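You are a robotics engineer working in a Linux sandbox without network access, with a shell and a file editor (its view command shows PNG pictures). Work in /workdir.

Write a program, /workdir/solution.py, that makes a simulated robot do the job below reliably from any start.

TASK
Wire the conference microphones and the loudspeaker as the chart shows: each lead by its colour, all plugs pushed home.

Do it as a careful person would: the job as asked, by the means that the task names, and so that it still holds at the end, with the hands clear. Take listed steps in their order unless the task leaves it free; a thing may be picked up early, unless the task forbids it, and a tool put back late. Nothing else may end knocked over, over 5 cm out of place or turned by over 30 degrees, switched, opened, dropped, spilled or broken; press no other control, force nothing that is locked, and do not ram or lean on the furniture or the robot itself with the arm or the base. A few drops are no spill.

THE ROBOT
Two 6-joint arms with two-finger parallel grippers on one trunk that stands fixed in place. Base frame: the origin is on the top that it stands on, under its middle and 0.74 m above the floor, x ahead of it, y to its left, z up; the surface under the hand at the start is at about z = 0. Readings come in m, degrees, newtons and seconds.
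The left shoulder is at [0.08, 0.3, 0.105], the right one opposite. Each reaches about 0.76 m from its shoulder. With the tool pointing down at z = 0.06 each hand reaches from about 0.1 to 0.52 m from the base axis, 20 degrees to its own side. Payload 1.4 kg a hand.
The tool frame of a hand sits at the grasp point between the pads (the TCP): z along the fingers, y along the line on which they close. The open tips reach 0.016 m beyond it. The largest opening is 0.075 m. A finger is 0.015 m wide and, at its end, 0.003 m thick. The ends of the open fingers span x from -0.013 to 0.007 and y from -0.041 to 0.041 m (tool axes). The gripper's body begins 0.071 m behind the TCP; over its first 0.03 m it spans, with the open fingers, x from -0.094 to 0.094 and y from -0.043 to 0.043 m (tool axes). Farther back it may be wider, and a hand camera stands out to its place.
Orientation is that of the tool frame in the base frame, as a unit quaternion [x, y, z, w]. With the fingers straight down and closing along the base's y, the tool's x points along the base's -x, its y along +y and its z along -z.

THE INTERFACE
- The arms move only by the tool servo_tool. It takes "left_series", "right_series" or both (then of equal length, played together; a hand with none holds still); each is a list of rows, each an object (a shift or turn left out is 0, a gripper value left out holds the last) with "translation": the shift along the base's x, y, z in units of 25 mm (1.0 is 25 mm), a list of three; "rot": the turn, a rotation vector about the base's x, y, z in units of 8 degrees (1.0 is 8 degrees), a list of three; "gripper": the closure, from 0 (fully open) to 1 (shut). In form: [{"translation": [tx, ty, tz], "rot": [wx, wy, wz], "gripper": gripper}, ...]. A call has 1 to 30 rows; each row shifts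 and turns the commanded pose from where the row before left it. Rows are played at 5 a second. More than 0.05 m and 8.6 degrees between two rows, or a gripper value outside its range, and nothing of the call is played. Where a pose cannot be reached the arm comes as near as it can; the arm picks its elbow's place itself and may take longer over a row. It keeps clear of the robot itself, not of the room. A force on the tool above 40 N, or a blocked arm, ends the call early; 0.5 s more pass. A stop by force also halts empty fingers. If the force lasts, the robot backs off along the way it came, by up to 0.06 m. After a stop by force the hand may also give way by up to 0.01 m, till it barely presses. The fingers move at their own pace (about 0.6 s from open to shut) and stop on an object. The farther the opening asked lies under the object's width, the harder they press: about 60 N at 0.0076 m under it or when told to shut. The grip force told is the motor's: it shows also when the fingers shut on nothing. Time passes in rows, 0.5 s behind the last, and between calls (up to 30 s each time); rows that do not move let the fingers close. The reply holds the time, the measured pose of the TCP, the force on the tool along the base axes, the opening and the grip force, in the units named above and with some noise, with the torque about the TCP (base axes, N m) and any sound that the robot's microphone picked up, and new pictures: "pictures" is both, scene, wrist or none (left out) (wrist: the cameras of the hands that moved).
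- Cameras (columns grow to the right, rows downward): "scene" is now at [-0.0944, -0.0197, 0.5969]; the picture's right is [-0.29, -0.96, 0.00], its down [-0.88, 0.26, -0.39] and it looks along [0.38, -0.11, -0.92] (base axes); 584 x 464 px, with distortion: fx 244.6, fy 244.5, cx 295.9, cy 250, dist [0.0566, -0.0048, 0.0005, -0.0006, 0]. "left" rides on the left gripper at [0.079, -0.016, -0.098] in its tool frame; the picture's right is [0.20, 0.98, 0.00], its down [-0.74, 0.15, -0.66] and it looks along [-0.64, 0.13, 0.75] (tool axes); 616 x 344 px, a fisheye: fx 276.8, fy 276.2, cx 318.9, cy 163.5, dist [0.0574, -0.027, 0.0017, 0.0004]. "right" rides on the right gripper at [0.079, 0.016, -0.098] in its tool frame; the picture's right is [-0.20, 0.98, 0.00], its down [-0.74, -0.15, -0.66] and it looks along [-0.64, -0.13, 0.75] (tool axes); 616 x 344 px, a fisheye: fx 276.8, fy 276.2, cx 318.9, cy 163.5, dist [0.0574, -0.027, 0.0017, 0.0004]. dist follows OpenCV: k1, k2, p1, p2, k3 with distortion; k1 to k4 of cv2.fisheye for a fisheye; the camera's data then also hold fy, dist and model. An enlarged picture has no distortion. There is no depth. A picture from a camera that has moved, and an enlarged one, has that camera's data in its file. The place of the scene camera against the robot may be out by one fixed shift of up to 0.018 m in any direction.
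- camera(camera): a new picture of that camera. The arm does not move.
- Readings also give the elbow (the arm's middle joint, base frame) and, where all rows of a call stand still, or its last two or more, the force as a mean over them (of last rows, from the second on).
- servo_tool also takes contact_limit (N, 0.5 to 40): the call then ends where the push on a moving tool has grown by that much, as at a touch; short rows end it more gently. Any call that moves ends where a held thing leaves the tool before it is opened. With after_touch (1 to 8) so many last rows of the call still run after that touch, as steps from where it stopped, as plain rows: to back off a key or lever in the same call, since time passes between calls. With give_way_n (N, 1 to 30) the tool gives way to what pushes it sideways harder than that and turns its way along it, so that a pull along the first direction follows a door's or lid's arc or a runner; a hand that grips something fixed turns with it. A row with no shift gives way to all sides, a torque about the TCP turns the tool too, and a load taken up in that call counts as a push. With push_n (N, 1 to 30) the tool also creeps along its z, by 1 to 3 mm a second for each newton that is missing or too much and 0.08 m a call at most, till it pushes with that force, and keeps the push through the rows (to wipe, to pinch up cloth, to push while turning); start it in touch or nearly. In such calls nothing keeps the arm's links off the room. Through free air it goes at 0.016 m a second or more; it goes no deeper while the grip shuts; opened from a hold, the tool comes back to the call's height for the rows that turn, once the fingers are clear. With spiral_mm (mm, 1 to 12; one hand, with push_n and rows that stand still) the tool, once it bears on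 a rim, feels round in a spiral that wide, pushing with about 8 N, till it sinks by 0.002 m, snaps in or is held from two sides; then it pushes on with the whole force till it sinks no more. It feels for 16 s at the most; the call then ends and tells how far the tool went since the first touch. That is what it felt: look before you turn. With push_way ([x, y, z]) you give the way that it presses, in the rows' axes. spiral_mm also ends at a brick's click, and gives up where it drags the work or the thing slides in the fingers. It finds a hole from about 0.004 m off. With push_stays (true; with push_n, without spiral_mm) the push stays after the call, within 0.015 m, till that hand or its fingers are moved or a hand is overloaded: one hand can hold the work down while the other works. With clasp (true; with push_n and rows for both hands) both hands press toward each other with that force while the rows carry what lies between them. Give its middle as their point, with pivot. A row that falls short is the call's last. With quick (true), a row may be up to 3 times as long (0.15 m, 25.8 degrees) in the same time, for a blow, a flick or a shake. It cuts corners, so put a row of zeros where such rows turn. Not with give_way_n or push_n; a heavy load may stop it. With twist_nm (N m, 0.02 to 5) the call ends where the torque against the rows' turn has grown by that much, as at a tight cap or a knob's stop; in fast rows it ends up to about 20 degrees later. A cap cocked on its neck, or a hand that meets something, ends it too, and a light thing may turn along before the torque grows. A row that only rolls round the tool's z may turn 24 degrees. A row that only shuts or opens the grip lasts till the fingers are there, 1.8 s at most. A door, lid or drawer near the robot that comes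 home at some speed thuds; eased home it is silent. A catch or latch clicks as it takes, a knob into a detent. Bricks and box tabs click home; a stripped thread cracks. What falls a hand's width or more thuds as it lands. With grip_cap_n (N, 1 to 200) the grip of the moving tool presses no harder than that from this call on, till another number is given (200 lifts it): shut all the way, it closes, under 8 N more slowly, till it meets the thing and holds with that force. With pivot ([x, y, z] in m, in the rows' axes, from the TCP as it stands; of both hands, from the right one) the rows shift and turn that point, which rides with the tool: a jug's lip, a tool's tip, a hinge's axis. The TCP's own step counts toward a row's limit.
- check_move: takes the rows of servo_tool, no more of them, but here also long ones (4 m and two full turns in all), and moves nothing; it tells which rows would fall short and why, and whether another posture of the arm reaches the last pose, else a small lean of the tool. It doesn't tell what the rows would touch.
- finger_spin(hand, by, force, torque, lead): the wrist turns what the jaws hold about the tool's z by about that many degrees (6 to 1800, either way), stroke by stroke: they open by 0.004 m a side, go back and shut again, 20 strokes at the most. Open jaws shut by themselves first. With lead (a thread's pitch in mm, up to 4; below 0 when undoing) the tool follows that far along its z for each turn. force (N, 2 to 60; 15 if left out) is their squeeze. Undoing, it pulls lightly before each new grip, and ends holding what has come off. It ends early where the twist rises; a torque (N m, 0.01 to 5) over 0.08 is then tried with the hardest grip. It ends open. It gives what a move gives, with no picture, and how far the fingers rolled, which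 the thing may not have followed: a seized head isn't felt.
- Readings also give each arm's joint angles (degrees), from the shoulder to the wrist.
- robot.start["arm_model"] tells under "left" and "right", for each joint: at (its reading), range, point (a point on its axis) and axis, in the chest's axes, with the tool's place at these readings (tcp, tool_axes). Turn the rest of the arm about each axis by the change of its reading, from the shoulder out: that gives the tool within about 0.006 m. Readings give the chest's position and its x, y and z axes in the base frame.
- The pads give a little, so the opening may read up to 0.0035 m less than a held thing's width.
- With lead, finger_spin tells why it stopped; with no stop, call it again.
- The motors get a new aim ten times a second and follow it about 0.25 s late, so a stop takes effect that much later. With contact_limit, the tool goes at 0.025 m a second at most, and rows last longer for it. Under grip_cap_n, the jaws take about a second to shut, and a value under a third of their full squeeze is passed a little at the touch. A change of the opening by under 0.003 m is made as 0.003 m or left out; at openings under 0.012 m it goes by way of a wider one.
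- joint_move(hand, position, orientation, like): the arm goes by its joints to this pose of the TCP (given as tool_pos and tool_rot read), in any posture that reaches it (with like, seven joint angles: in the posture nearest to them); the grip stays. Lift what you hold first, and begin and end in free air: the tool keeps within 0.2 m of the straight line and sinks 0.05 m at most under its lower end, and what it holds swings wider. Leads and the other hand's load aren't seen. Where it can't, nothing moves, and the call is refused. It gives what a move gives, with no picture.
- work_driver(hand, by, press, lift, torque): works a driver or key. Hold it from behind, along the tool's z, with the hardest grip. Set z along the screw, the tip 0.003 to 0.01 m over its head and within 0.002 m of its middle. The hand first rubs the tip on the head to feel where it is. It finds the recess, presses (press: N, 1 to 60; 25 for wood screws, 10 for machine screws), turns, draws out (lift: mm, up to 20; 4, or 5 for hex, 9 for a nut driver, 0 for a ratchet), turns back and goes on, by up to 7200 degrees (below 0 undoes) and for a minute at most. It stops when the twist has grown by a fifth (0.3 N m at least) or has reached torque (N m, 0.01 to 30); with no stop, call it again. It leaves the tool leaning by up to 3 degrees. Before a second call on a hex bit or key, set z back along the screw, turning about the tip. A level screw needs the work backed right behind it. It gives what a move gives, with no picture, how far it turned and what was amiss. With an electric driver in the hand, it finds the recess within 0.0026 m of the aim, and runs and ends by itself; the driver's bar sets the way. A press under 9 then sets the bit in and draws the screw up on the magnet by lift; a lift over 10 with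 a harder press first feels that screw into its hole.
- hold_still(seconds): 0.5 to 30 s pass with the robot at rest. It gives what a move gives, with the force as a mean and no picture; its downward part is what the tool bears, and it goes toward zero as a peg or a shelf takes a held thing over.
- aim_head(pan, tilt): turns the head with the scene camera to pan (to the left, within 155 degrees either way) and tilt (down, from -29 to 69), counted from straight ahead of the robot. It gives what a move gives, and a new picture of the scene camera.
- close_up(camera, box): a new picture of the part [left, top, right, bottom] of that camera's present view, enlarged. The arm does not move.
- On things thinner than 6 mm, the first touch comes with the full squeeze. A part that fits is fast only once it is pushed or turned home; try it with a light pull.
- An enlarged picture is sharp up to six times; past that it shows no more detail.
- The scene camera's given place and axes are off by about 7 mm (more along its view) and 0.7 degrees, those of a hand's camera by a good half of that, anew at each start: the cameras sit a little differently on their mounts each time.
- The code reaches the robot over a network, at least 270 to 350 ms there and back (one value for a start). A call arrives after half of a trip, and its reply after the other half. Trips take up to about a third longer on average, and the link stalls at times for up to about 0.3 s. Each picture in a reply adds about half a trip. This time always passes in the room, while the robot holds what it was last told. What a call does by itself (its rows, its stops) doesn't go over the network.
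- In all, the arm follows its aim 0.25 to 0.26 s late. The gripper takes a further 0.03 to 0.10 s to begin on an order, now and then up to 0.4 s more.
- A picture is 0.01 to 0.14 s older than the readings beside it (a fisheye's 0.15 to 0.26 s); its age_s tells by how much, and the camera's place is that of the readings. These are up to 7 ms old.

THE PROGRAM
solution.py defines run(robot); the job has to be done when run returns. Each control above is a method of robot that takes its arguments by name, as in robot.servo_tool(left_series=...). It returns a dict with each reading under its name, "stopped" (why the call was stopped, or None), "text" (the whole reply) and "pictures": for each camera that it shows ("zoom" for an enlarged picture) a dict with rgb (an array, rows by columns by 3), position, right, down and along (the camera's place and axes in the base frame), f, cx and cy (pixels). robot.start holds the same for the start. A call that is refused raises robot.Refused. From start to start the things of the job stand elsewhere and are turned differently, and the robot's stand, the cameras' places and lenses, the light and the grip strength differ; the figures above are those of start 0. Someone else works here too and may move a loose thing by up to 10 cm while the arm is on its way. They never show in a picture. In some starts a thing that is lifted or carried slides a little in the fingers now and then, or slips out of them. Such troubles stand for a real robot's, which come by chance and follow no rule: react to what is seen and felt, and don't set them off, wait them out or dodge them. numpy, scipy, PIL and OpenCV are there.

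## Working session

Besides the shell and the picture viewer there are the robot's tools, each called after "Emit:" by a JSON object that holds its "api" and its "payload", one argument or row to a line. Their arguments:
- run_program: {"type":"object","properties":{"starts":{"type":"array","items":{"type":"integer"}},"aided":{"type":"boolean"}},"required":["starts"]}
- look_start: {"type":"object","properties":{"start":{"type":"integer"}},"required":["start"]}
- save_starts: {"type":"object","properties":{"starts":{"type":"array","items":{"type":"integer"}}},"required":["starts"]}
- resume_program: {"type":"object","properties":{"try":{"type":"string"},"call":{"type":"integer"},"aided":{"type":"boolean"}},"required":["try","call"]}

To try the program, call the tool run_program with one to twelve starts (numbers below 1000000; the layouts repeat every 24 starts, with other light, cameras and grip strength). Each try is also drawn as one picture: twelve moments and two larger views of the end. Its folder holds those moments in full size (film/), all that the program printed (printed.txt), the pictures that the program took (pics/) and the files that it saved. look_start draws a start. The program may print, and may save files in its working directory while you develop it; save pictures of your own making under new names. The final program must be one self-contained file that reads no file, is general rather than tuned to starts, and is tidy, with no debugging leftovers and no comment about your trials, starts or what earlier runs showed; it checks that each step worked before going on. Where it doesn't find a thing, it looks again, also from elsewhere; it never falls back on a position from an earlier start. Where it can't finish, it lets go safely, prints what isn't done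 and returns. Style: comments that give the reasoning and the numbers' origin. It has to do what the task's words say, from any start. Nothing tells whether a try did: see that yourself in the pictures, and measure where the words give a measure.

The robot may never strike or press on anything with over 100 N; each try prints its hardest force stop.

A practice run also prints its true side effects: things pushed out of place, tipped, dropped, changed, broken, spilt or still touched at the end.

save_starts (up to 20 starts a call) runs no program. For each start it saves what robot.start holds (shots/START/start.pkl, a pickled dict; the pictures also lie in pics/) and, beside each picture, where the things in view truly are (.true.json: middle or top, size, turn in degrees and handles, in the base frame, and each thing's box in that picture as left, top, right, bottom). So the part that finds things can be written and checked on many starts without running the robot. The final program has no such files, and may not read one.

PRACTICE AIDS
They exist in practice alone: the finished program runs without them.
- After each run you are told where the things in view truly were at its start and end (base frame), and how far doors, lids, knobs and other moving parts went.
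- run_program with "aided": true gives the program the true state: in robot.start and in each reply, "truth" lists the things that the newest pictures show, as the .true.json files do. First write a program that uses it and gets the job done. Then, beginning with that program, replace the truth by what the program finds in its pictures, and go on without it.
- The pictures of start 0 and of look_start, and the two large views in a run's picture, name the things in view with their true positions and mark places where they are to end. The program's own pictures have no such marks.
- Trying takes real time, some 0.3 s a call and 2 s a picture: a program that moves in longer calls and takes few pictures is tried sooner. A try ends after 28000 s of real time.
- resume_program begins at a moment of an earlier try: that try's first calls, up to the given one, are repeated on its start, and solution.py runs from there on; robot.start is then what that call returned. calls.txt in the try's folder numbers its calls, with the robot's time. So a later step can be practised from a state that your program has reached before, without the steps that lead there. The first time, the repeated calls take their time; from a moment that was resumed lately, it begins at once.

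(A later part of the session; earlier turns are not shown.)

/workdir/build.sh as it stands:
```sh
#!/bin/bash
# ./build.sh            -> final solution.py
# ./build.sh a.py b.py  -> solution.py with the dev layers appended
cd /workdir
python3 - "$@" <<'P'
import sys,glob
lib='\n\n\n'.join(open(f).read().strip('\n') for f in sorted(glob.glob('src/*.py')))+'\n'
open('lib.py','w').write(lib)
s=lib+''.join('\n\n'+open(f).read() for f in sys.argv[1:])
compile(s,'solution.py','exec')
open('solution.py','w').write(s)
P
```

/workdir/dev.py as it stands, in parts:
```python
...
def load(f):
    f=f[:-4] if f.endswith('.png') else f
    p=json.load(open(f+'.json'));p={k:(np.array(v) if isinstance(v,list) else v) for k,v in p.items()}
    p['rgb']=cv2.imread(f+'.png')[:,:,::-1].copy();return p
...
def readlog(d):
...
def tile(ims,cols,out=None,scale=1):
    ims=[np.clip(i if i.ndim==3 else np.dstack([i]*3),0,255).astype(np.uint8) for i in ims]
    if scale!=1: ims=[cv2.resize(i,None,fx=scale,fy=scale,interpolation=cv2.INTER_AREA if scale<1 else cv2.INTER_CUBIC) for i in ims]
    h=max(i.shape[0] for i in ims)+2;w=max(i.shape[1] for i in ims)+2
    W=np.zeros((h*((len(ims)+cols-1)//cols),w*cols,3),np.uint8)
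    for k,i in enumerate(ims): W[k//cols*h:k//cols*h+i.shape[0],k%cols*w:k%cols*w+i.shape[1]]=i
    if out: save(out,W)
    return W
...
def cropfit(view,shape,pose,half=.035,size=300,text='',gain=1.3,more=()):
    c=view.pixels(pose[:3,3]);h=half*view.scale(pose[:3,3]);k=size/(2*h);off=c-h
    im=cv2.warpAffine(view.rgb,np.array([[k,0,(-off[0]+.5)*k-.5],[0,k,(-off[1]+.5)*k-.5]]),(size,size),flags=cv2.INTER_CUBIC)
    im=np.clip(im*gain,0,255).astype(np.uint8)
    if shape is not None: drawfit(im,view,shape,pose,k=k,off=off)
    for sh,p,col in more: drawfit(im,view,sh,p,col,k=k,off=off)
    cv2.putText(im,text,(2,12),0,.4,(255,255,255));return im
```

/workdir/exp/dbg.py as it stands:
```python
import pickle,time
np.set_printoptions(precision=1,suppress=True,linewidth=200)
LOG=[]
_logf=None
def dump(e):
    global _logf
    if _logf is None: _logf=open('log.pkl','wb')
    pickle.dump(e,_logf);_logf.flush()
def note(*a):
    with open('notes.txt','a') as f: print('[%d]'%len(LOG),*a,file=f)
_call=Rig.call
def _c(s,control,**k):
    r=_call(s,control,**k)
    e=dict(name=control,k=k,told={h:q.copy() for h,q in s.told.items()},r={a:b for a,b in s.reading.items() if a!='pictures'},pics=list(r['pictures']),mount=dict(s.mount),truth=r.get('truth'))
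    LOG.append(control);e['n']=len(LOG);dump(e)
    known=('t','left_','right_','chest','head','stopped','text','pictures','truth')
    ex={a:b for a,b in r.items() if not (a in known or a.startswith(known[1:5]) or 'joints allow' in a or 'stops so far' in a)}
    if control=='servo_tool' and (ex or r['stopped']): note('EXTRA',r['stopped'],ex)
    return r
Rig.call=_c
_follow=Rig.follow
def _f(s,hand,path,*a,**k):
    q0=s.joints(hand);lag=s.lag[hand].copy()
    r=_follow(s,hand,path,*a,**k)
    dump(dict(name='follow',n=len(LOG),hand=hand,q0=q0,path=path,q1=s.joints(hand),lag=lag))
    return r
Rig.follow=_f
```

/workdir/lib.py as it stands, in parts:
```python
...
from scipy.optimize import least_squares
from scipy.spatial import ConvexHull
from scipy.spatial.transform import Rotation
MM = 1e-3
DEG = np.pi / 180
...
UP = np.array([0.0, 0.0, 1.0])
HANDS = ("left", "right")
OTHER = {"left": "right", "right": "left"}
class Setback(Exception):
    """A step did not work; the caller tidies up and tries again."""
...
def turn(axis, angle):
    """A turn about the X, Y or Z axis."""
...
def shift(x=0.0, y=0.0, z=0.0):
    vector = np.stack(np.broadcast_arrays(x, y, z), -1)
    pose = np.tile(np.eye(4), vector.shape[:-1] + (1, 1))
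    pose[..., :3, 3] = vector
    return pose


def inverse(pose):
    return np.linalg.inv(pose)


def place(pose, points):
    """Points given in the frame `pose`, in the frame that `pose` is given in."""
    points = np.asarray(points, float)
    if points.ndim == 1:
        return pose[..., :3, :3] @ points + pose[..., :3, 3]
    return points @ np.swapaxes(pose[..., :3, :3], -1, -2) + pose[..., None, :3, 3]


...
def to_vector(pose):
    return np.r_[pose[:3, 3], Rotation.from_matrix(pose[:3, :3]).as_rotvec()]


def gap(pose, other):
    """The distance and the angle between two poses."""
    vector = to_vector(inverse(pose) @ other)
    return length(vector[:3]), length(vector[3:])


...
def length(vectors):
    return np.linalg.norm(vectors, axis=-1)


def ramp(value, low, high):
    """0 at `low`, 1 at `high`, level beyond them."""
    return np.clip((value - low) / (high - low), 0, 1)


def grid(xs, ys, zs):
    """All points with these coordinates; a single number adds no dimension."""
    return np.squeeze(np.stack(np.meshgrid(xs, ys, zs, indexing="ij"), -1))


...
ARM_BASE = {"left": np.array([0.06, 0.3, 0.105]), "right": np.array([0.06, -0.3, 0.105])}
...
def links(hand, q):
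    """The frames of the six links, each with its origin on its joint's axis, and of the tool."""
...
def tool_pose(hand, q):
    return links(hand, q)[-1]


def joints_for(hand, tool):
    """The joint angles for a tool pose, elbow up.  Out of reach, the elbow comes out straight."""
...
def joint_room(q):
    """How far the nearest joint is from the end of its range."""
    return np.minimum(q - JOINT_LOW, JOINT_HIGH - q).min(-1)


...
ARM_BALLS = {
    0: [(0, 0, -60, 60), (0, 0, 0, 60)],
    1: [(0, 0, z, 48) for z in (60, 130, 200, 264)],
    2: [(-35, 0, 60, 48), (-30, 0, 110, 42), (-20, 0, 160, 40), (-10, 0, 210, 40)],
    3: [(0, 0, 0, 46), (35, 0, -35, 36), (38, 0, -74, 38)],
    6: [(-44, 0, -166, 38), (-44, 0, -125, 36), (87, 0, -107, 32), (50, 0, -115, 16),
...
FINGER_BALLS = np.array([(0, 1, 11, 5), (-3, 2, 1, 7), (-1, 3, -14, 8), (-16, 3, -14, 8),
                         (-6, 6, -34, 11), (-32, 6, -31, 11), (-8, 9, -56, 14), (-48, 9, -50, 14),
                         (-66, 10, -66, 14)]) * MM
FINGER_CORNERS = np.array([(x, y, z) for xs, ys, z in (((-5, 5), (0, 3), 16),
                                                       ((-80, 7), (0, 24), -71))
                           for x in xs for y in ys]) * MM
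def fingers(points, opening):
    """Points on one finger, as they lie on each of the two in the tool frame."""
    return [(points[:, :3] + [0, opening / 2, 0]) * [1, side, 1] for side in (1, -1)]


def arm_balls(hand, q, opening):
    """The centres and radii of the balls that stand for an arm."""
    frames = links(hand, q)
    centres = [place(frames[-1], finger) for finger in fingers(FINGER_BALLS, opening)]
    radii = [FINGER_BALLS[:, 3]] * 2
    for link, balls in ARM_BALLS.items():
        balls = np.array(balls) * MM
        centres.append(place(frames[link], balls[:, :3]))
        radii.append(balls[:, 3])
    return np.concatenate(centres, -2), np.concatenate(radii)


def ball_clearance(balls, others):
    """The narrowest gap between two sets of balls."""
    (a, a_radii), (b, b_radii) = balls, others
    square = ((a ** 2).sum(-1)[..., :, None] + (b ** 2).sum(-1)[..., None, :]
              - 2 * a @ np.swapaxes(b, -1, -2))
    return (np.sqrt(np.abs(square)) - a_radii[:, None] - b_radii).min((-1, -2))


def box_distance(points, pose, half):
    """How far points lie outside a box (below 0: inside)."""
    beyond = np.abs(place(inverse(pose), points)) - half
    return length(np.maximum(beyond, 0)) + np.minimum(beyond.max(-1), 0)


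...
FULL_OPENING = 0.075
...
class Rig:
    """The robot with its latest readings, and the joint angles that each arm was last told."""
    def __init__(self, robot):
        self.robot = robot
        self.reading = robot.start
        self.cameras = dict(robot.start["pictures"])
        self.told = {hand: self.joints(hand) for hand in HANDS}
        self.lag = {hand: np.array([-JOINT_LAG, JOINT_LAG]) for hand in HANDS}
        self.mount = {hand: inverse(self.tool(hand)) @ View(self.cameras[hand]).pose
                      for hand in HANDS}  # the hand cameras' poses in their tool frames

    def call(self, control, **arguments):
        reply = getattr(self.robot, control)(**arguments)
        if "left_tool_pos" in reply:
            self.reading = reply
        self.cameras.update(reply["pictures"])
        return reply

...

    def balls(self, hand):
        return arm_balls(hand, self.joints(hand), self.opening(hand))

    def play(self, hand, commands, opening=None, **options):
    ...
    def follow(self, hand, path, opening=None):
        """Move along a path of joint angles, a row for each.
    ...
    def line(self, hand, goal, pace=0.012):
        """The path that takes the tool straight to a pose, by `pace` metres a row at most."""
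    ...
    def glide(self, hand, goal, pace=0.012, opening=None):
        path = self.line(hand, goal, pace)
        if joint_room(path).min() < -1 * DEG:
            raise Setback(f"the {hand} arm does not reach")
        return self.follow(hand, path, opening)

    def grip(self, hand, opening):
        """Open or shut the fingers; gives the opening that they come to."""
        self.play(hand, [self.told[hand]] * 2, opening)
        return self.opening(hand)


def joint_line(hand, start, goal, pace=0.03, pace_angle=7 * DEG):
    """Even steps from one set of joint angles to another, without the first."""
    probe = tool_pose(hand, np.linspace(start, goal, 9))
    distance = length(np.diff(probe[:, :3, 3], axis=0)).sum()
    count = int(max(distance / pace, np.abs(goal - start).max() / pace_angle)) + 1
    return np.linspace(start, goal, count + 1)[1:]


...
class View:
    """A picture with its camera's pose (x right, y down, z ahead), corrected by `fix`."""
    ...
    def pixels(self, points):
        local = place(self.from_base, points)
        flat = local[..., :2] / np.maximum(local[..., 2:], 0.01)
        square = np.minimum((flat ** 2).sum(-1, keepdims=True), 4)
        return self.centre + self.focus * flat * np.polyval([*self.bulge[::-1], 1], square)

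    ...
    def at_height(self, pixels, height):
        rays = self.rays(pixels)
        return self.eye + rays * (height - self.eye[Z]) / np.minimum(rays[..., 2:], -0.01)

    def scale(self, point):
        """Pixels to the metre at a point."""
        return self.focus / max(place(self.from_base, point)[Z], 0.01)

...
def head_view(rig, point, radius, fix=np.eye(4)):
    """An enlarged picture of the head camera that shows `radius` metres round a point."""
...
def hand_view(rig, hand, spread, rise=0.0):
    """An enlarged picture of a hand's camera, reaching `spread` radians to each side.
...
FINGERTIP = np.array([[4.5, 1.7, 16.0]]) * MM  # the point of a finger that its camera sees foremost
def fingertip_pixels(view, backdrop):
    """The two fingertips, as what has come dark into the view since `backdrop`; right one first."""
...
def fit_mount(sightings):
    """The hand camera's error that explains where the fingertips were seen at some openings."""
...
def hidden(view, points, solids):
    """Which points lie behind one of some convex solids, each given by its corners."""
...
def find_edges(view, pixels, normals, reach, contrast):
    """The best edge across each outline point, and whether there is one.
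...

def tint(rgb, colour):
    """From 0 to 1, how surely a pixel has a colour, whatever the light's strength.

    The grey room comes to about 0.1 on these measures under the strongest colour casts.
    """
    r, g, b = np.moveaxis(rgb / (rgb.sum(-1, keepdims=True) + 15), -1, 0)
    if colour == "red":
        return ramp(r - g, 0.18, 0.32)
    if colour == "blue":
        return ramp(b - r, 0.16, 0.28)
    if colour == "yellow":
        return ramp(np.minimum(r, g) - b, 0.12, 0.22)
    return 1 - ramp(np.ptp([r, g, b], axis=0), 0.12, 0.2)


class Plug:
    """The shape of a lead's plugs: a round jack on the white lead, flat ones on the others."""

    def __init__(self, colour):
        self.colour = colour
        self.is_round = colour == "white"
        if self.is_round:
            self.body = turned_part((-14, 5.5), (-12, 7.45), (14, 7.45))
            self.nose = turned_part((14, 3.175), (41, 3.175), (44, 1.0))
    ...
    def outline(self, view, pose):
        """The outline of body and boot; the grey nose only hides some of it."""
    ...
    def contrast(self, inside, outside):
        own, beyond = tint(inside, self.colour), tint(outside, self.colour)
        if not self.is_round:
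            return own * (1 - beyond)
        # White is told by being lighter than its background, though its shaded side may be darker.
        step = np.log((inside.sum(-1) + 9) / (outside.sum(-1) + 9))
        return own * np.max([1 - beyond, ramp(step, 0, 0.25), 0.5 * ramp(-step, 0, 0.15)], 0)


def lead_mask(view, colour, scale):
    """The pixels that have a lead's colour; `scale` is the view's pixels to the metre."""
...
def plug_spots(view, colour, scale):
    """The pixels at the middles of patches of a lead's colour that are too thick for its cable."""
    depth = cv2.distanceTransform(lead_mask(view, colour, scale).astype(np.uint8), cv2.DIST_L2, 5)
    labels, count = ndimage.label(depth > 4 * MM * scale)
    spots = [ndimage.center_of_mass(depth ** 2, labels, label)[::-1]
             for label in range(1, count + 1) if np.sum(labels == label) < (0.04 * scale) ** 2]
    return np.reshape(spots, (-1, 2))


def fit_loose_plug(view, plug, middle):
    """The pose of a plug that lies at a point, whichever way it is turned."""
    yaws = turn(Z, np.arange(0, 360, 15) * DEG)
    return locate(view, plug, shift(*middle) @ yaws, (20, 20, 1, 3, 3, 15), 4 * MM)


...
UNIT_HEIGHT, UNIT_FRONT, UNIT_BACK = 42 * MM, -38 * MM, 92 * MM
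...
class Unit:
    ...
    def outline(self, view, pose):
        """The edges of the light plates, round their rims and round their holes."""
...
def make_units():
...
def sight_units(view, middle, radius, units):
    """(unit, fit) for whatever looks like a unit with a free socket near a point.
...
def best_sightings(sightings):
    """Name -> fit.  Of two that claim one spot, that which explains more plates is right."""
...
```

```bash
cd /workdir; python3 - <<'E'
p='src/40_fit.py';s=open(p).read()
s=s.replace('''    depth = cv2.distanceTransform(lead_mask(view, colour, scale).astype(np.uint8), cv2.DIST_L2, 5)
''','''    mask = ndimage.binary_closing(lead_mask(view, colour, scale),  # bridges glints on the edges
                                  iterations=int(1.5 * MM * scale) + 1)
    depth = ndimage.distance_transform_edt(mask)
''')
open(p,'w').write(s)
p='src/00_head.py';s=open(p).read()
s=s.replace("from scipy.spatial import ConvexHull","from scipy.sparse.csgraph import dijkstra\nfrom scipy.spatial import ConvexHull")
open(p,'w').write(s)
p='src/10_arm.py';s=open(p).read()
a=s.index('def arm_balls');b=s.index('def ball_clearance')
s=s[:a]+'''def arm_balls(hand, q, opening, load=np.zeros((0, 4))):
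    """The centres and radii of the balls that stand for an arm and what it holds."""
    frames = links(hand, q)
    groups = [(link, np.array(balls) * MM) for link, balls in ARM_BALLS.items()] + [(-1, load)]
    groups += [(-1, np.c_[finger, FINGER_BALLS[:, 3]]) for finger in fingers(FINGER_BALLS, opening)]
    return (np.concatenate([place(frames[link], balls[:, :3]) for link, balls in groups], -2),
            np.concatenate([balls[:, 3] for _, balls in groups]))


'''+s[b:]
s=s.replace("    0: [(0, 0, -60, 60), (0, 0, 0, 60)],\n","    0: [(0, 0, 0, 60)],\n")
open(p,'w').write(s)
p='src/20_rig.py';s=open(p).read()
s=s.replace('''    def balls(self, hand):
        return arm_balls(hand, self.joints(hand), self.opening(hand))
''','''    def balls(self, hand, q=None):
        """An arm's bulk with what it holds, as it stands or at other joint angles."""
        q = self.joints(hand) if q is None else q
        return arm_balls(hand, q, self.opening(hand), self.load[hand])

    def finger_solids(self, hand, tool=None):
        tool = self.tool(hand) if tool is None else tool
        return [place(tool, finger) for finger in fingers(FINGER_CORNERS, self.opening(hand))]
''')
s=s.replace('''        self.mount = {''','''        self.load = {hand: np.zeros((0, 4)) for hand in HANDS}  # balls in the tool frame
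        self.mount = {''')
open(p,'w').write(s)
E
cat > src/60_bench.py <<'E'
# ------------------------------------------------------------------------------------------------
# What stands on the table, and ways for the arms between it
# ------------------------------------------------------------------------------------------------

# In a unit's frame: a microphone's gooseneck with its head, as balls, and the loudspeaker's tower.
GOOSENECK = np.array([(77, 0, z, 7) for z in range(5, 120, 16)]
                     + [(72, 0, 135, 7), (66, 0, 152, 7), (56, 0, 178, 16)]) * MM
TOWER = np.array([(32, -52, 0), (92, 52, 110)]) * MM
MAST = np.array([(-0.15, -0.04, 0), (0.01, 0.04, 0.7)])  # carries the head; in the base frame


def box(pose, corners):
    """The middle and the half sizes of a box between two corners."""
    low, high = np.asarray(corners)
    return pose @ shift(*(low + high) / 2), (high - low) / 2


class Bench:
    """The things that the arms have to keep clear of."""

    def __init__(self):
        self.units = make_units()
        self.head_fix = np.eye(4)  # the head camera's error, as far as it is known
        self.plugged = {}  # (unit, socket) -> colour

    def socket(self, key):
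        return self.units[key[0]].socket(key[1])

    def row(self):
        """A frame on the table under the middle of the row of sockets, x toward the chart."""
        spots = np.array([unit.pose[:3, 3] for unit in self.units.values()])
        along = np.linalg.svd(spots - spots.mean(0))[2][0]
        along *= np.sign(along @ sum(unit.pose[:3, Y] for unit in self.units.values()))
        return shift(*spots.mean(0)[:2]) @ turn(Z, np.arctan2(-along[X], along[Y]))

    def correct(self, error):
        """Shift all that the head camera has shown, and will show."""
        self.head_fix = shift(*error) @ self.head_fix
        for unit in self.units.values():
            unit.pose = shift(*error) @ unit.pose

    def casings(self):
        return [box(unit.pose, [(UNIT_FRONT, -unit.width / 2, -UNIT_HEIGHT),
                                (UNIT_BACK, unit.width / 2, 0)]) for unit in self.units.values()]

    def boxes(self):
        # The chart leans back by 30 degrees from just behind the units; the wall is behind it.
        chart = box(self.row() @ shift(x=0.115) @ turn(Y, 30 * DEG),
                    [(0, -0.24, 0), (0.1, 0.25, 0.32)])
        wall = box(self.row(), [(0.30, -2, 0), (1, 2, 2)])
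        return self.casings() + [box(self.units["SPEAKER"].pose, TOWER), chart, wall,
                                 box(np.eye(4), MAST)]

    def balls(self):
        """The goosenecks, and the plugs that are in, with the upright part of their cables."""
        stub = np.array([(0, 0, z, 11) for z in (12, 30, 50, 70)]) * MM
        groups = [(unit.pose, GOOSENECK) for unit in self.units.values() if "OUT" in unit.sockets]
        groups += [(self.socket(key), stub) for key in self.plugged]
        return (np.vstack([place(pose, balls[:, :3]) for pose, balls in groups]),
                np.concatenate([balls[:, 3] for _, balls in groups]))

    def clearance(self, balls):
        """The narrowest gap between an arm's balls and the table with all that stands on it."""
        centres, radii = balls
        gaps = [centres[..., Z]] + [box_distance(centres, *each) for each in self.boxes()]
        return np.minimum((np.min(gaps, 0) - radii).min(-1), ball_clearance(balls, self.balls()))


def rest_joints(hand, yaw=0.0, out=0.22, height=0.33, pitch=50 * DEG):
    """An arm folded up over its base: above all on the table, and out of the head camera's way."""
    return joints_for(hand, shift(*ARM_BASE[hand][:2]) @ turn(Z, yaw) @ shift(out, 0, height)
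                      @ turn(Y, np.pi - pitch))


def plan_route(hand, start, goal, room):
    """A path of joint angles along which `room` (joint angles -> metres to spare) stays ample.

    It is the shortest way through some random postures between the two ends and the folded arm;
    a leg is only checked once a shortest way would use it.
    """
    ends = np.array([start, goal])
    end_points, end_room = tool_pose(hand, ends)[:, :3, 3], room(ends)
    random = np.random.default_rng(0)
    for wanted, count in ((0.03, 120), (0.02, 200), (0.008, 300)):
        def free(q):  # near an end that has little room, less will have to do
            away = length(tool_pose(hand, q)[:, None, :3, 3] - end_points)
            return room(q) > np.minimum((end_room - 4 * MM + 0.1 * away).min(1), wanted)

        mix = random.dirichlet([0.6, 0.6, 0.35], count)
        nodes = mix @ [start, goal, rest_joints(hand)]
        nodes[:, 0] = mix[:, :2] @ ends[:, 0] / mix[:, :2].sum(1)
        nodes += random.normal(size=nodes.shape) * random.uniform(0, 20 * DEG, (count, 1))
        nodes = np.vstack([ends, nodes[free(nodes) & (joint_room(nodes) > 2 * DEG)]])
        weighted = nodes * [0.4, 0.4, 0.35, 0.25, 0.2, 0.08]  # each joint's lever, in metres
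        legs = length(weighted[:, None] - weighted) + 0.01
        for _ in range(count):
            before = dijkstra(legs, indices=1, return_predecessors=True)[1]
            if before[0] < 0:
                break
            path, node = [], 0
            while node != 1:
                a, b = nodes[node], nodes[before[node]]
                if not free(joint_line(hand, a, b, 0.012, 3 * DEG)).all():
                    legs[node, before[node]] = legs[before[node], node] = 0
                    break
                path.append(joint_line(hand, a, b))
                node = before[node]
            else:
                return np.vstack(path)
    raise Setback(f"there is no free way for the {hand} arm")
E
cat > src/70_job.py <<'E'
# ------------------------------------------------------------------------------------------------
# The job
# ------------------------------------------------------------------------------------------------

def grasp(lean, along, depth):
    """The tool's pose in a plug's frame, the jaws closing along the plug's y.

    At a `lean` of 0 the fingers come straight down on the lying plug, the camera over its cable;
    at 90 degrees they come from behind, at -90 from the front.  The point `along` the plug's axis
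    lies `depth` behind the middle of the fingertips.
    """
    return shift(x=along) @ turn(Y, np.pi - lean) @ shift(z=depth - FINGERTIP[0, Z])


PLUG_RADIUS = 7.5 * MM
LEASH = 0.23
NOSE_DOWN = turn(Y, 90 * DEG) @ turn(X, np.pi)


class Job:
    def __init__(self, robot):
        self.rig = Rig(robot)
        self.bench = Bench()
        self.held = {}  # hand -> the pose of the plug that it holds, in its tool frame

    # -- getting ready ---------------------------------------------------------------------------

    def fold(self, hand):
        rig = self.rig
        tool, q = rig.tool(hand), rig.joints(hand)
        out = length(tool[:2, 3] - ARM_BASE[hand][:2])
        stops = [q, rest_joints(hand, q[0], out, min(tool[Z, 3] + 0.06, 0.3), 12 * DEG),
                 rest_joints(hand, q[0], out, 0.3, 40 * DEG), rest_joints(hand)]
        rig.follow(hand, np.vstack([joint_line(hand, a, b) for a, b in zip(stops, stops[1:])]))

    def calibrate(self, hand):
        rig = self.rig
        for pitch in (58, 72, 50, 85, 65):
            posture = rest_joints(hand, out=0.24, height=0.37, pitch=pitch * DEG)
            rig.follow(hand, joint_line(hand, rig.joints(hand), posture), FULL_OPENING)
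            backdrop = hand_view(rig, hand, 0.27, 0.07)
            sightings = []
            for opening in (0.04, 0.012):
                opening = rig.grip(hand, opening)
                view = hand_view(rig, hand, 0.27, 0.07)
                sightings.append((view, rig.tool(hand), opening, fingertip_pixels(view, backdrop)))
            rig.grip(hand, FULL_OPENING)
            fix = None if any(s[-1] is None for s in sightings) else fit_mount(sightings)
            if fix is not None:
                rig.mount[hand] = fix @ rig.mount[hand]
                rig.follow(hand, joint_line(hand, rig.joints(hand), rest_joints(hand)))
                return
        raise Setback(f"the {hand} camera does not show its fingertips")

    def survey(self):
        rig, bench = self.rig, self.bench
        rig.call("aim_head", pan=0, tilt=50)
        sightings = []
        for middle in itertools.product((0.5, 0.28, 0.7), (0, -0.3, 0.3), [UNIT_HEIGHT]):
            view = head_view(rig, middle, 0.22)
            sightings += sight_units(view, middle, 0.3, bench.units.values())
            fits = best_sightings([s for s in sightings if s[1].support > 0.8])
            if len(fits) == len(bench.units):
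                break
        else:
            raise Setback("not all units are in sight")
        error = UNIT_HEIGHT - np.median([fit.pose[Z, 3] for fit in fits.values()])
        for name, fit in fits.items():
            ray = fit.pose[:3, 3] - view.eye
            bench.units[name].pose = shift(*ray * (UNIT_HEIGHT - error - fit.pose[Z, 3]) / ray[Z]) @ fit.pose
        bench.correct(UP * error)

    def loose_plugs(self, plug, middle, radius):
        bench = self.bench
        view = head_view(self.rig, middle, radius, bench.head_fix)
        fits = []
        for spot in view.at_height(plug_spots(view, plug.colour, view.scale(middle)), PLUG_RADIUS):
            sight = np.linspace(spot, view.eye, 120)
            if min(box_distance(sight, *each).min() for each in bench.boxes()[:-1]) > 0:
                fit = fit_loose_plug(view, plug, spot)
                if fit.support > 0.6:
                    fits.append(fit)
        return fits

    # -- moving ----------------------------------------------------------------------------------

    def room(self, hand, q):
        balls = self.rig.balls(hand, q)
        return np.minimum(self.bench.clearance(balls),
                          ball_clearance(balls, self.rig.balls(OTHER[hand])))

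    def travel(self, hand, goal, anchor=None, opening=None):
        def room(q):
            if anchor is None:
                return self.room(hand, q)
            slack = LEASH + 0.05 - length(tool_pose(hand, q)[..., :3, 3] - anchor)
            return np.minimum(self.room(hand, q), slack)

        self.rig.follow(hand, plan_route(hand, self.rig.joints(hand), goal, room), opening)

    # -- gripping --------------------------------------------------------------------------------

    def look_at_plug(self, hand, plug, guess, reach):
        rig = self.rig
        spread = np.clip((reach + 0.03) / length(guess[:3, 3] - (rig.tool(hand) @ rig.mount[hand])[:3, 3]), 0.25, 0.45)
        view = hand_view(rig, hand, spread, 0.15)
        covers = rig.finger_solids(hand)
        fit = locate(view, plug, [guess], (20, 20, 20, 5, 5, 5), reach, covers)
        if fit.support < 0.5:
            raise Setback(f"the {hand} camera does not show the {plug.colour} plug")
        return fit.pose

    def close_in(self, hand, plug, pose, hold, opening):
        """Steer the open jaws round a plug, looking again after each move."""
        rig = self.rig
        for back, tolerance in ((0.02, 2.5 * MM), (0.0, 1.2 * MM)):
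            for _ in range(4):
                rig.glide(hand, pose @ hold @ shift(z=-back), opening=opening)
                pose = self.look_at_plug(hand, plug, pose, 6 * MM)
                distance, angle = gap(rig.tool(hand), pose @ hold @ shift(z=-back))
                if distance < tolerance and angle < 3 * DEG:
                    break
        return pose

    def take(self, hand, plug, pose, widths):
        rig = self.rig
        held = inverse(rig.tool(hand)) @ pose
        width = rig.grip(hand, 0.0)
        if not widths[0] < width < widths[1]:
            raise Setback(f"the {hand} hand shut on {width / MM:.1f} mm")
        self.hold(hand, plug, held)
        return width

    def hold(self, hand, plug, held):
        self.held[hand] = held
        axis = place(held, grid(np.linspace(-0.03, plug.tip - 0.005, 7), 0, 0))
        self.rig.load[hand] = np.c_[axis, np.full(len(axis), PLUG_RADIUS)]

    def let_go(self, hand, back, opening=0.036):
        rig = self.rig
        rig.grip(hand, opening)
        self.held.pop(hand, None)
        rig.load[hand] = np.zeros((0, 4))
        rig.glide(hand, rig.tool(hand) @ shift(z=-back))

    def pick(self, hand, plug, pose):
        rig = self.rig
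        hold = grasp(20 * DEG, -2 * MM, 4 * MM)
        self.travel(hand, joints_for(hand, pose @ hold @ shift(z=-0.055)), opening=FULL_OPENING)
        seen = self.look_at_plug(hand, plug, pose, 0.035)
        seen = self.close_in(hand, plug, seen, hold, 0.032)
        self.bench.correct((seen - pose)[:3, 3] * [1, 1, 0])
        self.take(hand, plug, seen, (0.0125, 0.0175))
        rig.glide(hand, shift(z=0.05) @ rig.tool(hand))

    def plan_hand_over(self, worker, vice, final, rolls, near, anchor):
        helper = OTHER[worker]
        random = np.random.default_rng(0)
        count = 20000
        spots = near + random.uniform(-0.2, 0.2, (count, 3))
        spots[:, Z] = random.uniform(0.12, 0.2, count)
        tilts = random.normal(0, 12 * DEG, (2, count))
        first = (shift(*spots.T) @ turn(Z, random.uniform(-np.pi, np.pi, count))
                 @ turn(Y, tilts[0]) @ turn(X, tilts[1]))
        second = first @ turn(X, rolls)
        stages = [(worker, first @ inverse(self.held[worker]), 0.016), (helper, first @ vice, 0.03),
                  (worker, second @ final, 0.03), (helper, second @ vice, 0.012)]
        stages += [(hand, pose @ shift(z=-0.05), 0.04) for hand, pose, _ in stages]
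        joints = [joints_for(hand, pose) for hand, pose, _ in stages]
        limits = np.min([joint_room(q) for q in joints], 0)
        cost = (length(spots - near) / 0.1 + length(tilts.T) / (30 * DEG)
                + 2 * (1 - ramp(limits, 0, 15 * DEG)) + 3 * ramp(length(spots - anchor), 0.17, LEASH))
        cost[(limits < 5 * DEG) | (length(spots - anchor) > LEASH)] = np.inf
        best = np.argsort(cost)[:min(600, np.isfinite(cost).sum())]
        room = np.min([self.bench.clearance(arm_balls(hand, q[best], opening))
                       for (hand, _, opening), q in zip(stages, joints)], 0)
        cost = np.where(room > 0.012, cost[best] + 3 * (1 - ramp(room, 0.01, 0.035)), np.inf)
        if not np.isfinite(cost).any():
            raise Setback("there is no place where the hands can meet")
        return first[best[cost.argmin()]], second[best[cost.argmin()]]

    def regrip(self, worker, plug, near, anchor, pitch):
        rig, helper = self.rig, OTHER[worker]
        roll = 0 if plug.is_round else (90 if worker == "right" else -90) * DEG
        vice = grasp(-90 * DEG, plug.face + 3 * MM if not plug.is_round else plug.face + 8 * MM, 0)
        final = turn(X, np.pi - roll) @ grasp(90 * DEG + pitch, 0, 6 * MM)
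        first, second = self.plan_hand_over(worker, vice, final, roll, near, anchor)
        self.travel(worker, joints_for(worker, first @ inverse(self.held[worker])), anchor)
        self.pass_to(helper, plug, vice, (0.004, 0.0125))
        rig.glide(helper, second @ inverse(self.held[helper]))
        self.pass_to(worker, plug, final, (0.012, 0.0155))
        return final

    def pass_to(self, taker, plug, hold, widths):
        rig, giver = self.rig, OTHER[taker]
        pose = rig.tool(giver) @ self.held[giver]
        self.travel(taker, joints_for(taker, pose @ hold @ shift(z=-0.05)), opening=0.06)
        pose = self.look_at_plug(taker, plug, pose, 0.025)
        pose = self.close_in(taker, plug, pose, hold, 0.04)
        self.take(taker, plug, pose, widths)
        self.let_go(giver, 0.05)
E
cat >> exp/dbg.py <<'E'
import os,sys,copy
_NP=[0]
def _draw(view,shape,pose,text,covers=(),half=.04,size=300):
    c=view.pixels(pose[:3,3]);h=half*view.scale(pose[:3,3])
    if isinstance(shape,Unit) or h>view.size[0]/2: c=view.size/2;h=view.size[0]/2
    k=size/(2*h);off=c-h
    im=cv2.warpAffine(cv2.GaussianBlur(view.rgb,(0,0),max(.3,.3/k)),np.array([[k,0,(-off[0]+.5)*k-.5],[0,k,(-off[1]+.5)*k-.5]]),(size,size))
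    im=np.clip(im*1.25,0,255).astype(np.uint8)
    P,n=shape.outline(view,pose);H=hidden(view,place(pose,P),covers)
    for p,hh in zip((view.pixels(place(pose,P))-off+.5)*k-.5,H):
        x,y=int(round(p[0])),int(round(p[1]))
        if 0<=x<size and 0<=y<size: im[y,x]=(255,0,255) if hh else (0,255,0)
    cv2.putText(im,text,(2,12),0,.45,(255,255,255))
    os.makedirs('f',exist_ok=True);_NP[0]+=1
    cv2.imwrite('fit_%03d_%d.jpg'%(len(LOG),_NP[0]),im[:,:,::-1],[cv2.IMWRITE_JPEG_QUALITY,95,cv2.IMWRITE_JPEG_SAMPLING_FACTOR,cv2.IMWRITE_JPEG_SAMPLING_FACTOR_444])
U6=np.repeat([MM,DEG],3)
_locate=locate
def locate(view,shape,guesses,doubt,reach,covers=(),*a,**k):
    f=_locate(view,shape,guesses,doubt,reach,covers,*a,**k)
    dump(dict(name='locate',n=len(LOG),shape=getattr(shape,'colour',None) or shape.name,guesses=guesses,doubt=doubt,reach=reach,covers=covers,cam=view.pose,pose=f.pose,support=f.support,by=sys._getframe(2).f_code.co_name))
    if view.eye[2]<.5:
        _draw(view,shape,f.pose,'%d %.2f'%(len(LOG),f.support),covers)
        note('  fit %.2f'%f.support,to_vector(inverse(guesses[0])@f.pose)/U6)
    return f
def wrapm(cls,name,show=False):
    fn=getattr(cls,name)
    def w(s,*a,**k):
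        note(name,*[x for x in a if isinstance(x,(str,tuple))],'t=%.0f'%s.rig.reading['t'])
        r=fn(s,*a,**k)
        if show: note('  ->',r)
        return r
    setattr(cls,name,w)
def checkpoint(job,**extra):
    rb=job.rig.robot;job.rig.robot=None
    st=dict(rig=job.rig.__dict__.copy(),units={n:u.pose for n,u in job.bench.units.items()},bench={k:v for k,v in job.bench.__dict__.items() if k!='units'},job={k:v for k,v in job.__dict__.items() if k not in('rig','bench')},extra=extra)
    pickle.dump(st,open('ck%d.pkl'%len(LOG),'wb'));job.rig.robot=rb;note('CHECKPOINT')
def restore(robot,file):
    st=pickle.load(open(file,'rb'));job=Job.__new__(Job);job.rig=Rig.__new__(Rig);job.rig.__dict__.update(st['rig']);job.rig.robot=robot
    job.bench=Bench();job.bench.__dict__.update(st['bench']);job.__dict__.update(st['job'])
    for n,p in st['units'].items(): job.bench.units[n].pose=p
    LOG.extend([0]*int(file.split('ck')[-1][:-4]))
    return job,st['extra']
E
cat > exp/e7.py <<'E'
for n in ('calibrate','survey','pick','regrip','pass_to','travel','let_go'): wrapm(Job,n)
wrapm(Job,'take',True)
def run(robot):
    job=Job(robot);rig=job.rig
    for h in HANDS: job.fold(h);job.calibrate(h)
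    job.survey()
    plug=Plug('blue');S=job.bench.socket(('CHAIR','OUT'))
    F=job.loose_plugs(plug,place(S,[-.13,-.04,-.04]),.15);F.sort(key=lambda f:-f.pose[1,3])
    note([(f.pose[:3,3]*1e3,f.support) for f in F])
    job.pick('right',plug,F[0].pose);checkpoint(job)
    final=job.regrip('right',plug,F[0].pose[:3,3]+[-.03,0,.1],F[1].pose[:3,3],35*DEG)
    S=job.bench.socket(('CHAIR','OUT'))
    T=S@shift(z=.026+.04)@NOSE_DOWN@grasp(125*DEG,0,6*MM)
    job.travel('right',joints_for('right',T));checkpoint(job)
    hand_view(rig,'right',.4,.15);head_view(rig,S[:3,3],.2)
E
./build.sh exp/dbg.py exp/e7.py; python3 -c "
from lib import *
print((NOSE_DOWN@grasp(125*DEG,0,6*MM)).round(3))"
```

```text
[[ 0.819  0.    -0.574  0.006]
 [ 0.    -1.    -0.     0.   ]
 [-0.574  0.    -0.819  0.008]
 [ 0.     0.     0.     1.   ]]
```

Emit:
{"api": "run_program", "payload": {
  "starts": [3]
}}

```text
start 3: the program crashed; ended at 41 s after 27 calls; force stops 0; side effects: none; picture: runs/014_start3/film.png
truly, at the start (base frame, m): white lead middle [0.186, 0.178, 0.003]; white plug middle [0.275, 0.218, 0.008], turned -87.0 degrees; white plug middle [0.278, 0.146, 0.008], turned -87.0 degrees; red lead middle [0.236, 0.019, 0.003]; red plug middle [0.309, 0.082, 0.008], turned -71.0 degrees; red plug middle [0.332, 0.014, 0.008], turned -71.0 degrees; blue lead middle [0.218, -0.132, 0.003]; blue plug middle [0.308, -0.095, 0.008], turned -90.0 degrees; blue plug middle [0.308, -0.167, 0.008], turned -90.0 degrees; yellow lead middle [0.233, -0.309, 0.003]; yellow plug middle [0.327, -0.286, 0.008], turned -99.0 degrees; yellow plug middle [0.317, -0.358, 0.008], turned -98.0 degrees; loudspeaker middle [0.518, 0.249, 0.076], turned -79.0 degrees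; guest microphone middle [0.463, -0.25, 0.115], turned -90.0 degrees; clerk microphone middle [0.46, -0.389, 0.115], turned -88.0 degrees; control unit middle [0.463, 0.08, 0.021], turned -90.0 degrees
truly, at the end (base frame, m): white lead middle [0.186, 0.178, 0.003]; white plug middle [0.275, 0.218, 0.008], turned -87.0 degrees; white plug middle [0.278, 0.146, 0.008], turned -87.0 degrees; red lead middle [0.236, 0.019, 0.003]; red plug middle [0.309, 0.082, 0.008], turned -71.0 degrees; red plug middle [0.332, 0.014, 0.008], turned -71.0 degrees; blue lead middle [0.218, -0.132, 0.003]; blue plug middle [0.308, -0.095, 0.008], turned -90.0 degrees; blue plug middle [0.308, -0.167, 0.008], turned -90.0 degrees; yellow lead middle [0.233, -0.309, 0.003]; yellow plug middle [0.327, -0.286, 0.008], turned -99.0 degrees; yellow plug middle [0.317, -0.358, 0.008], turned -98.0 degrees; chair microphone middle [0.461, -0.099, 0.115], turned -90.0 degrees; guest microphone middle [0.463, -0.25, 0.115], turned -90.0 degrees; control unit middle [0.463, 0.08, 0.021], turned -90.0 degrees; clerk microphone middle [0.46, -0.389, 0.115], turned -88.0 degrees
Traceback (most recent call last):
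  File "solution.py", line 1205, in run
    job.pick('right',plug,F[0].pose);checkpoint(job)
    ~~~~~~~~^^^^^^^^^^^^^^^^^^^^^^^^
  File "solution.py", line 1180, in w
    r=fn(s,*a,**k)
  File "solution.py", line 1072, in pick
    seen = self.close_in(hand, plug, seen, hold, 0.032)
  File "solution.py", line 1040, in close_in
    pose = self.look_at_plug(hand, plug, pose, 6 * MM)
  File "solution.py", line 1031, in look_at_plug
    raise Setback(f"the {hand} camera does not show the {plug.colour} plug")
<run_path>.Setback: the right camera does not show the blue plug
```

```bash
cd /workdir; sed -i 's/^NOSE_DOWN = .*/NOSE_DOWN = turn(Y, 90 * DEG)/' src/70_job.py; cat > fits.py <<'E'
import sys
from dev import *
d=glob.glob('/workdir/runs/'+sys.argv[1]+'*')[0];a,b=(int(sys.argv[2]),int(sys.argv[3])) if len(sys.argv)>2 else (0,1e9)
F=sorted(glob.glob(d+'/fit_*.jpg'),key=lambda f:[int(x) for x in os.path.basename(f)[4:-4].split('_')])
F=[f for f in F if a<=int(os.path.basename(f).split('_')[1])<=b]
sc=float(sys.argv[4]) if len(sys.argv)>4 else 1
tile([cv2.imread(f)[:,:,::-1] for f in F],min(len(F),int(5/sc)),'/workdir/v/a.png',sc)
E
cat runs/014*/notes.txt; python3 fits.py 014
```

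```text
[1] calibrate left t=4
[10] calibrate right t=17
[18] survey t=26
[23] [(array([307.4, -89.4,   7.2]), np.float64(0.8426966292134831)), (array([ 307.9, -161.1,    7.2]), np.float64(0.9239130434782609))]
[23] pick right t=28
[23] travel right t=28
[25]   fit 0.50 [  7.  -15.   -9.3  -5.4  -5.3  -1.8]
[27]   fit 0.45 [ 1.4  1.   2.7  4.3  0.4 -0.3]
```

View /workdir/v/a.png

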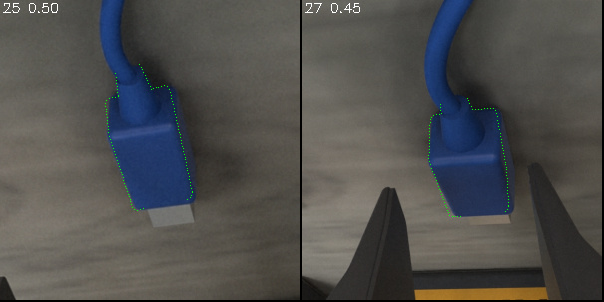

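```bash
cd /workdir; cat >> dev.py <<'E'
def locates(run):
    import lib
    d=glob.glob('/workdir/runs/'+run+'*')[0];f=None;out=[]
    for e in readlog(d):
        if e['name']=='close_up': f=e
        if e['name']=='locate' and 'file' in f:
            e['file']=f['file'];e['camera']=f['k']['camera'];e['call']=f;e['run']=d;out.append(e)
    return out
def viewof(e):
    import lib
    p=load(e['file']);return lib.View(p,e['cam']@np.linalg.inv(lib.View(p).pose))
def shapeof(e):
    import lib
    return lib.Plug(e['shape']) if e['shape'].islower() else lib.make_units()[e['shape']]
U6=np.repeat([1e-3,np.pi/180],3)
E
python3 - <<'E'
from dev import *
from lib import *
ims=[]
for e in locates('014')[-2:]:
    v=viewof(e);r,g,b=np.moveaxis(v.rgb/(v.rgb.sum(-1,keepdims=True)+15),-1,0)
    im=v.rgb.copy();pl=shapeof(e);P,N=pl.outline(v,e['pose']);px=v.pixels(place(e['pose'],P));E,ok=find_edges(v,px,N,12,pl.contrast)
    for p,q,o,n in zip(px,E,ok,N): cv2.line(im,tuple(p.astype(int)),tuple((p+8*n).astype(int)),(0,255,0) if o else (255,0,0));im[int(q[1]),int(q[0])]=255
    ims+=[im,(b-r)*500]
tile(ims,4,'v/a.png',.6)
E
```

```text
(no output)
```

View /workdir/v/a.png

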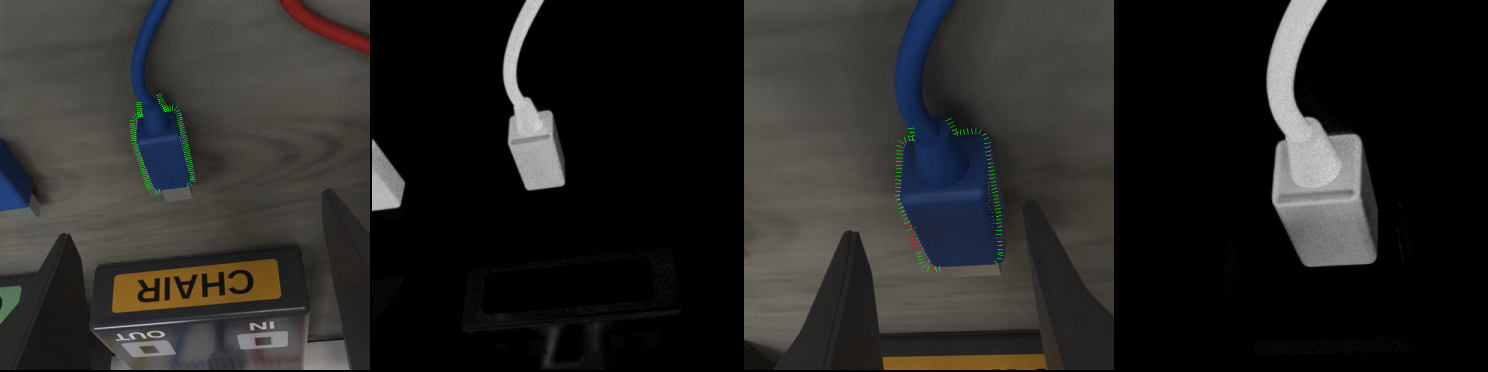

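```bash
cd /workdir; cat > rep.py <<'E'
def rep(p,a,b,n=1):
    s=open(p).read();assert a in s,(p,a[:60]);open(p,'w').write(s.replace(a,b) if n==0 else s.replace(a,b,n))
def between(p,a,b,new):
    s=open(p).read();i=s.index(a);j=s.index(b,i+1) if b else len(s);open(p,'w').write(s[:i]+new+s[j:])
E
python3 - <<'E'
from rep import *
p='src/40_fit.py'
between(p,'def tint','class Plug','''def tint(rgb, colour):
    """How strongly a pixel has a colour, whatever the light's strength: about 1 on a lead.

    The grey room comes to 0.25 under the strongest colour casts, and a plug's face that is seen
    at a glancing angle fades to 0.5.
    """
    r, g, b = np.moveaxis(rgb / (rgb.sum(-1, keepdims=True) + 15), -1, 0)
    if colour == "red":
        return (r - g) / 0.48
    if colour == "blue":
        return (b - r) / 0.4
    if colour == "yellow":
        return (np.minimum(r, g) - b) / 0.33
    return 1 - ramp(np.ptp([r, g, b], axis=0), 0.12, 0.2)


''')
rep(p,"            return own * (1 - beyond)\n","            return ramp(own, 0.25, 0.5) * (1 - ramp(beyond / np.maximum(own, 0.25), 0.35, 0.75))\n")
E
./build.sh; cat > re.py <<'E'
E
rm re.py; cat > refit.py <<'E'
import sys
from dev import *
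from lib import *
a,b=(int(sys.argv[2]),int(sys.argv[3])) if len(sys.argv)>2 else (0,1e9)
ims=[]
for e in locates(sys.argv[1]):
    if e['camera']=='scene' or not a<=e['n']<=b: continue
    v=viewof(e);s=shapeof(e);f=locate(v,s,e['guesses'],e['doubt'],e['reach'],e['covers'])
    print(e['n'],e['by'],'%.2f -> %.2f'%(e['support'],f.support),to_vector(inverse(e['guesses'][0])@f.pose)/U6)
    ims.append(cropfit(v,s,f.pose,.04,300,'%d %.2f'%(e['n'],f.support)))
tile(ims,min(5,len(ims)),'v/a.png')
E
python3 refit.py 014;./build.sh exp/dbg.py exp/e7.py
```

```text
25 pick 0.50 -> 0.53 [  6.1 -14.7  -8.3  -5.6  -4.4  -1.8]
27 close_in 0.45 -> 0.53 [1.4 1.4 2.7 5.7 0.2 1.4]
```

Emit:
{"api": "run_program", "payload": {
  "starts": [3]
}}

```text
start 3: the program crashed; ended at 59 s after 43 calls; force stops 0; side effects: conf blue a is still touched; picture: runs/015_start3/film.png
truly, at the start (base frame, m): white lead middle [0.186, 0.178, 0.003]; white plug middle [0.275, 0.218, 0.008], turned -87.0 degrees; white plug middle [0.278, 0.146, 0.008], turned -87.0 degrees; red lead middle [0.236, 0.019, 0.003]; red plug middle [0.309, 0.082, 0.008], turned -71.0 degrees; red plug middle [0.332, 0.014, 0.008], turned -71.0 degrees; blue lead middle [0.218, -0.132, 0.003]; blue plug middle [0.308, -0.095, 0.008], turned -90.0 degrees; blue plug middle [0.308, -0.167, 0.008], turned -90.0 degrees; yellow lead middle [0.233, -0.309, 0.003]; yellow plug middle [0.327, -0.286, 0.008], turned -99.0 degrees; yellow plug middle [0.317, -0.358, 0.008], turned -98.0 degrees; loudspeaker middle [0.518, 0.249, 0.076], turned -79.0 degrees; guest microphone middle [0.463, -0.25, 0.115], turned -90.0 degrees; clerk microphone middle [0.46, -0.389, 0.115], turned -88.0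 degrees; control unit middle [0.463, 0.08, 0.021], turned -90.0 degrees
truly, at the end (base frame, m): white lead middle [0.186, 0.178, 0.003]; white plug middle [0.275, 0.218, 0.008], turned -87.0 degrees; white plug middle [0.278, 0.146, 0.008], turned -87.0 degrees; red lead middle [0.236, 0.019, 0.003]; red plug middle [0.309, 0.082, 0.008], turned -71.0 degrees; red plug middle [0.332, 0.014, 0.008], turned -71.0 degrees; blue lead middle [0.218, -0.134, 0.021]; blue plug middle [0.306, -0.1, 0.055], turned -89.0 degrees; blue plug middle [0.308, -0.167, 0.008], turned -90.0 degrees; yellow lead middle [0.233, -0.309, 0.003]; yellow plug middle [0.327, -0.286, 0.008], turned -99.0 degrees; yellow plug middle [0.317, -0.358, 0.008], turned -98.0 degrees; chair microphone middle [0.461, -0.099, 0.115], turned -90.0 degrees; guest microphone middle [0.463, -0.25, 0.115], turned -90.0 degrees; control unit middle [0.463, 0.08, 0.021], turned -90.0 degrees; wiring chart middle [0.642, -0.08, 0.133], turned -90.0 degrees
Traceback (most recent call last):
  File "solution.py", line 1207, in run
    final=job.regrip('right',plug,F[0].pose[:3,3]+[-.03,0,.1],F[1].pose[:3,3],35*DEG)
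  File "solution.py", line 1181, in w
    r=fn(s,*a,**k)
  File "solution.py", line 1109, in regrip
    first, second = self.plan_hand_over(worker, vice, final, roll, near, anchor)
                    ~~~~~~~~~~~~~~~~~~~^^^^^^^^^^^^^^^^^^^^^^^^^^^^^^^^^^^^^^^^^
  File "solution.py", line 1101, in plan_hand_over
    raise Setback("there is no place where the hands can meet")
<run_path>.Setback: there is no place where the hands can meet
```

```bash
cd /workdir; cat runs/015*/notes.txt; python3 fits.py 015
```

```text
[1] calibrate left t=4
[10] calibrate right t=17
[18] survey t=26
[23] [(array([307.3, -90. ,   7.2]), np.float64(0.8021978021978022)), (array([ 307.7, -160.8,    7.3]), np.float64(0.9560439560439561))]
[23] pick right t=28
[23] travel right t=28
[25]   fit 0.99 [  2.9 -12.7  -5.1   7.   -1.6   2. ]
[27]   fit 0.96 [ 1.4  2.5 -0.8  0.3 -0.4 -0.5]
[29]   fit 0.97 [-0.2  0.2  0.  -0.6 -0.1 -0.2]
[31]   fit 0.97 [-0.  -0.3  0.  -0.  -0.  -0. ]
[33]   fit 0.92 [ 0.8 -0.9 -0.4 -0.8 -0.1 -0.2]
[35]   fit 0.84 [ 0.   1.2  0.5  1.1 -0.   0.2]
[37]   fit 0.74 [-0.2 -0.3  0.2  0.6  0.5 -0.2]
[39]   fit 0.79 [-0.2  0.3 -0.3  0.1 -0.2  0.2]
[41]   fit 0.79 [-0.2  0.5  0.3 -0.3  0.3  0. ]
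[41] take right (0.0125, 0.0175) t=55
[42]   -> 0.0162
[43] CHECKPOINT
[43] regrip right t=59
```

```bash
cd /workdir; cat > t9.py <<'E'
from lib import *
exec(open('exp/dbg.py').read())
job,_=restore(None,'runs/015_start3/ck43.pkl')
print(job.held['right'].round(3))
roll=90*DEG;vice=grasp(-90*DEG,.017,0);final = turn(X, np.pi - roll) @ grasp(125 * DEG, 0, 6 * MM)
first=shift(.28,-.05,.135)@turn(Z,110*DEG);second=first@turn(X,roll)
for h,T in (('right',first@inverse(job.held['right'])),('left',first@vice),('right',second@final),('left',second@vice),('left',first@turn(X,-roll)@vice)):
  for b in (0,-.05):
    q=joints_for(h,T@shift(z=b));c,r=arm_balls(h,q,.03);cl=[job.bench.clearance((c[i:i+1],r[i:i+1])) for i in range(len(r))];print(h,q/DEG,min(cl),np.argmin(cl))
E
python3 t9.py; rm -f notes.txt
```

```text
[[-0.9 -0.  -0.3 -0. ]
 [ 0.   1.  -0.   0. ]
 [ 0.3 -0.  -0.9  0. ]
 [ 0.   0.   0.   1. ]]
right [45.   8.8 89.2 72.6 17.7 63.6] 0.045 0
right [42.2  9.5 77.4 84.5 18.2 66.5] 0.045 0
left [ -47.    25.7  164.9 -100.6  -23.   180. ] 0.03700000000000007 17
left [ -40.7   26.7  175.  -111.8  -29.3  180. ] 0.03700000000000012 18
right [ 18.    8.9 116.2  57.7  55.  -86.6] 0.045 0
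right [ 10.1  11.  107.4  75.4  53.8 -73.1] 0.045 0
left [-58.1   4.2 167.2 -81.4 -11.9 -90. ] 0.045 0
left [-54.5  -7.  177.7 -80.7 -15.5 -90. ] 0.045 0
left [-37.4  10.  159.6 -79.5 -32.6  90. ] 0.045 0
left [-29.8   3.  168.6 -81.6 -40.2  90. ] 0.045 0
```

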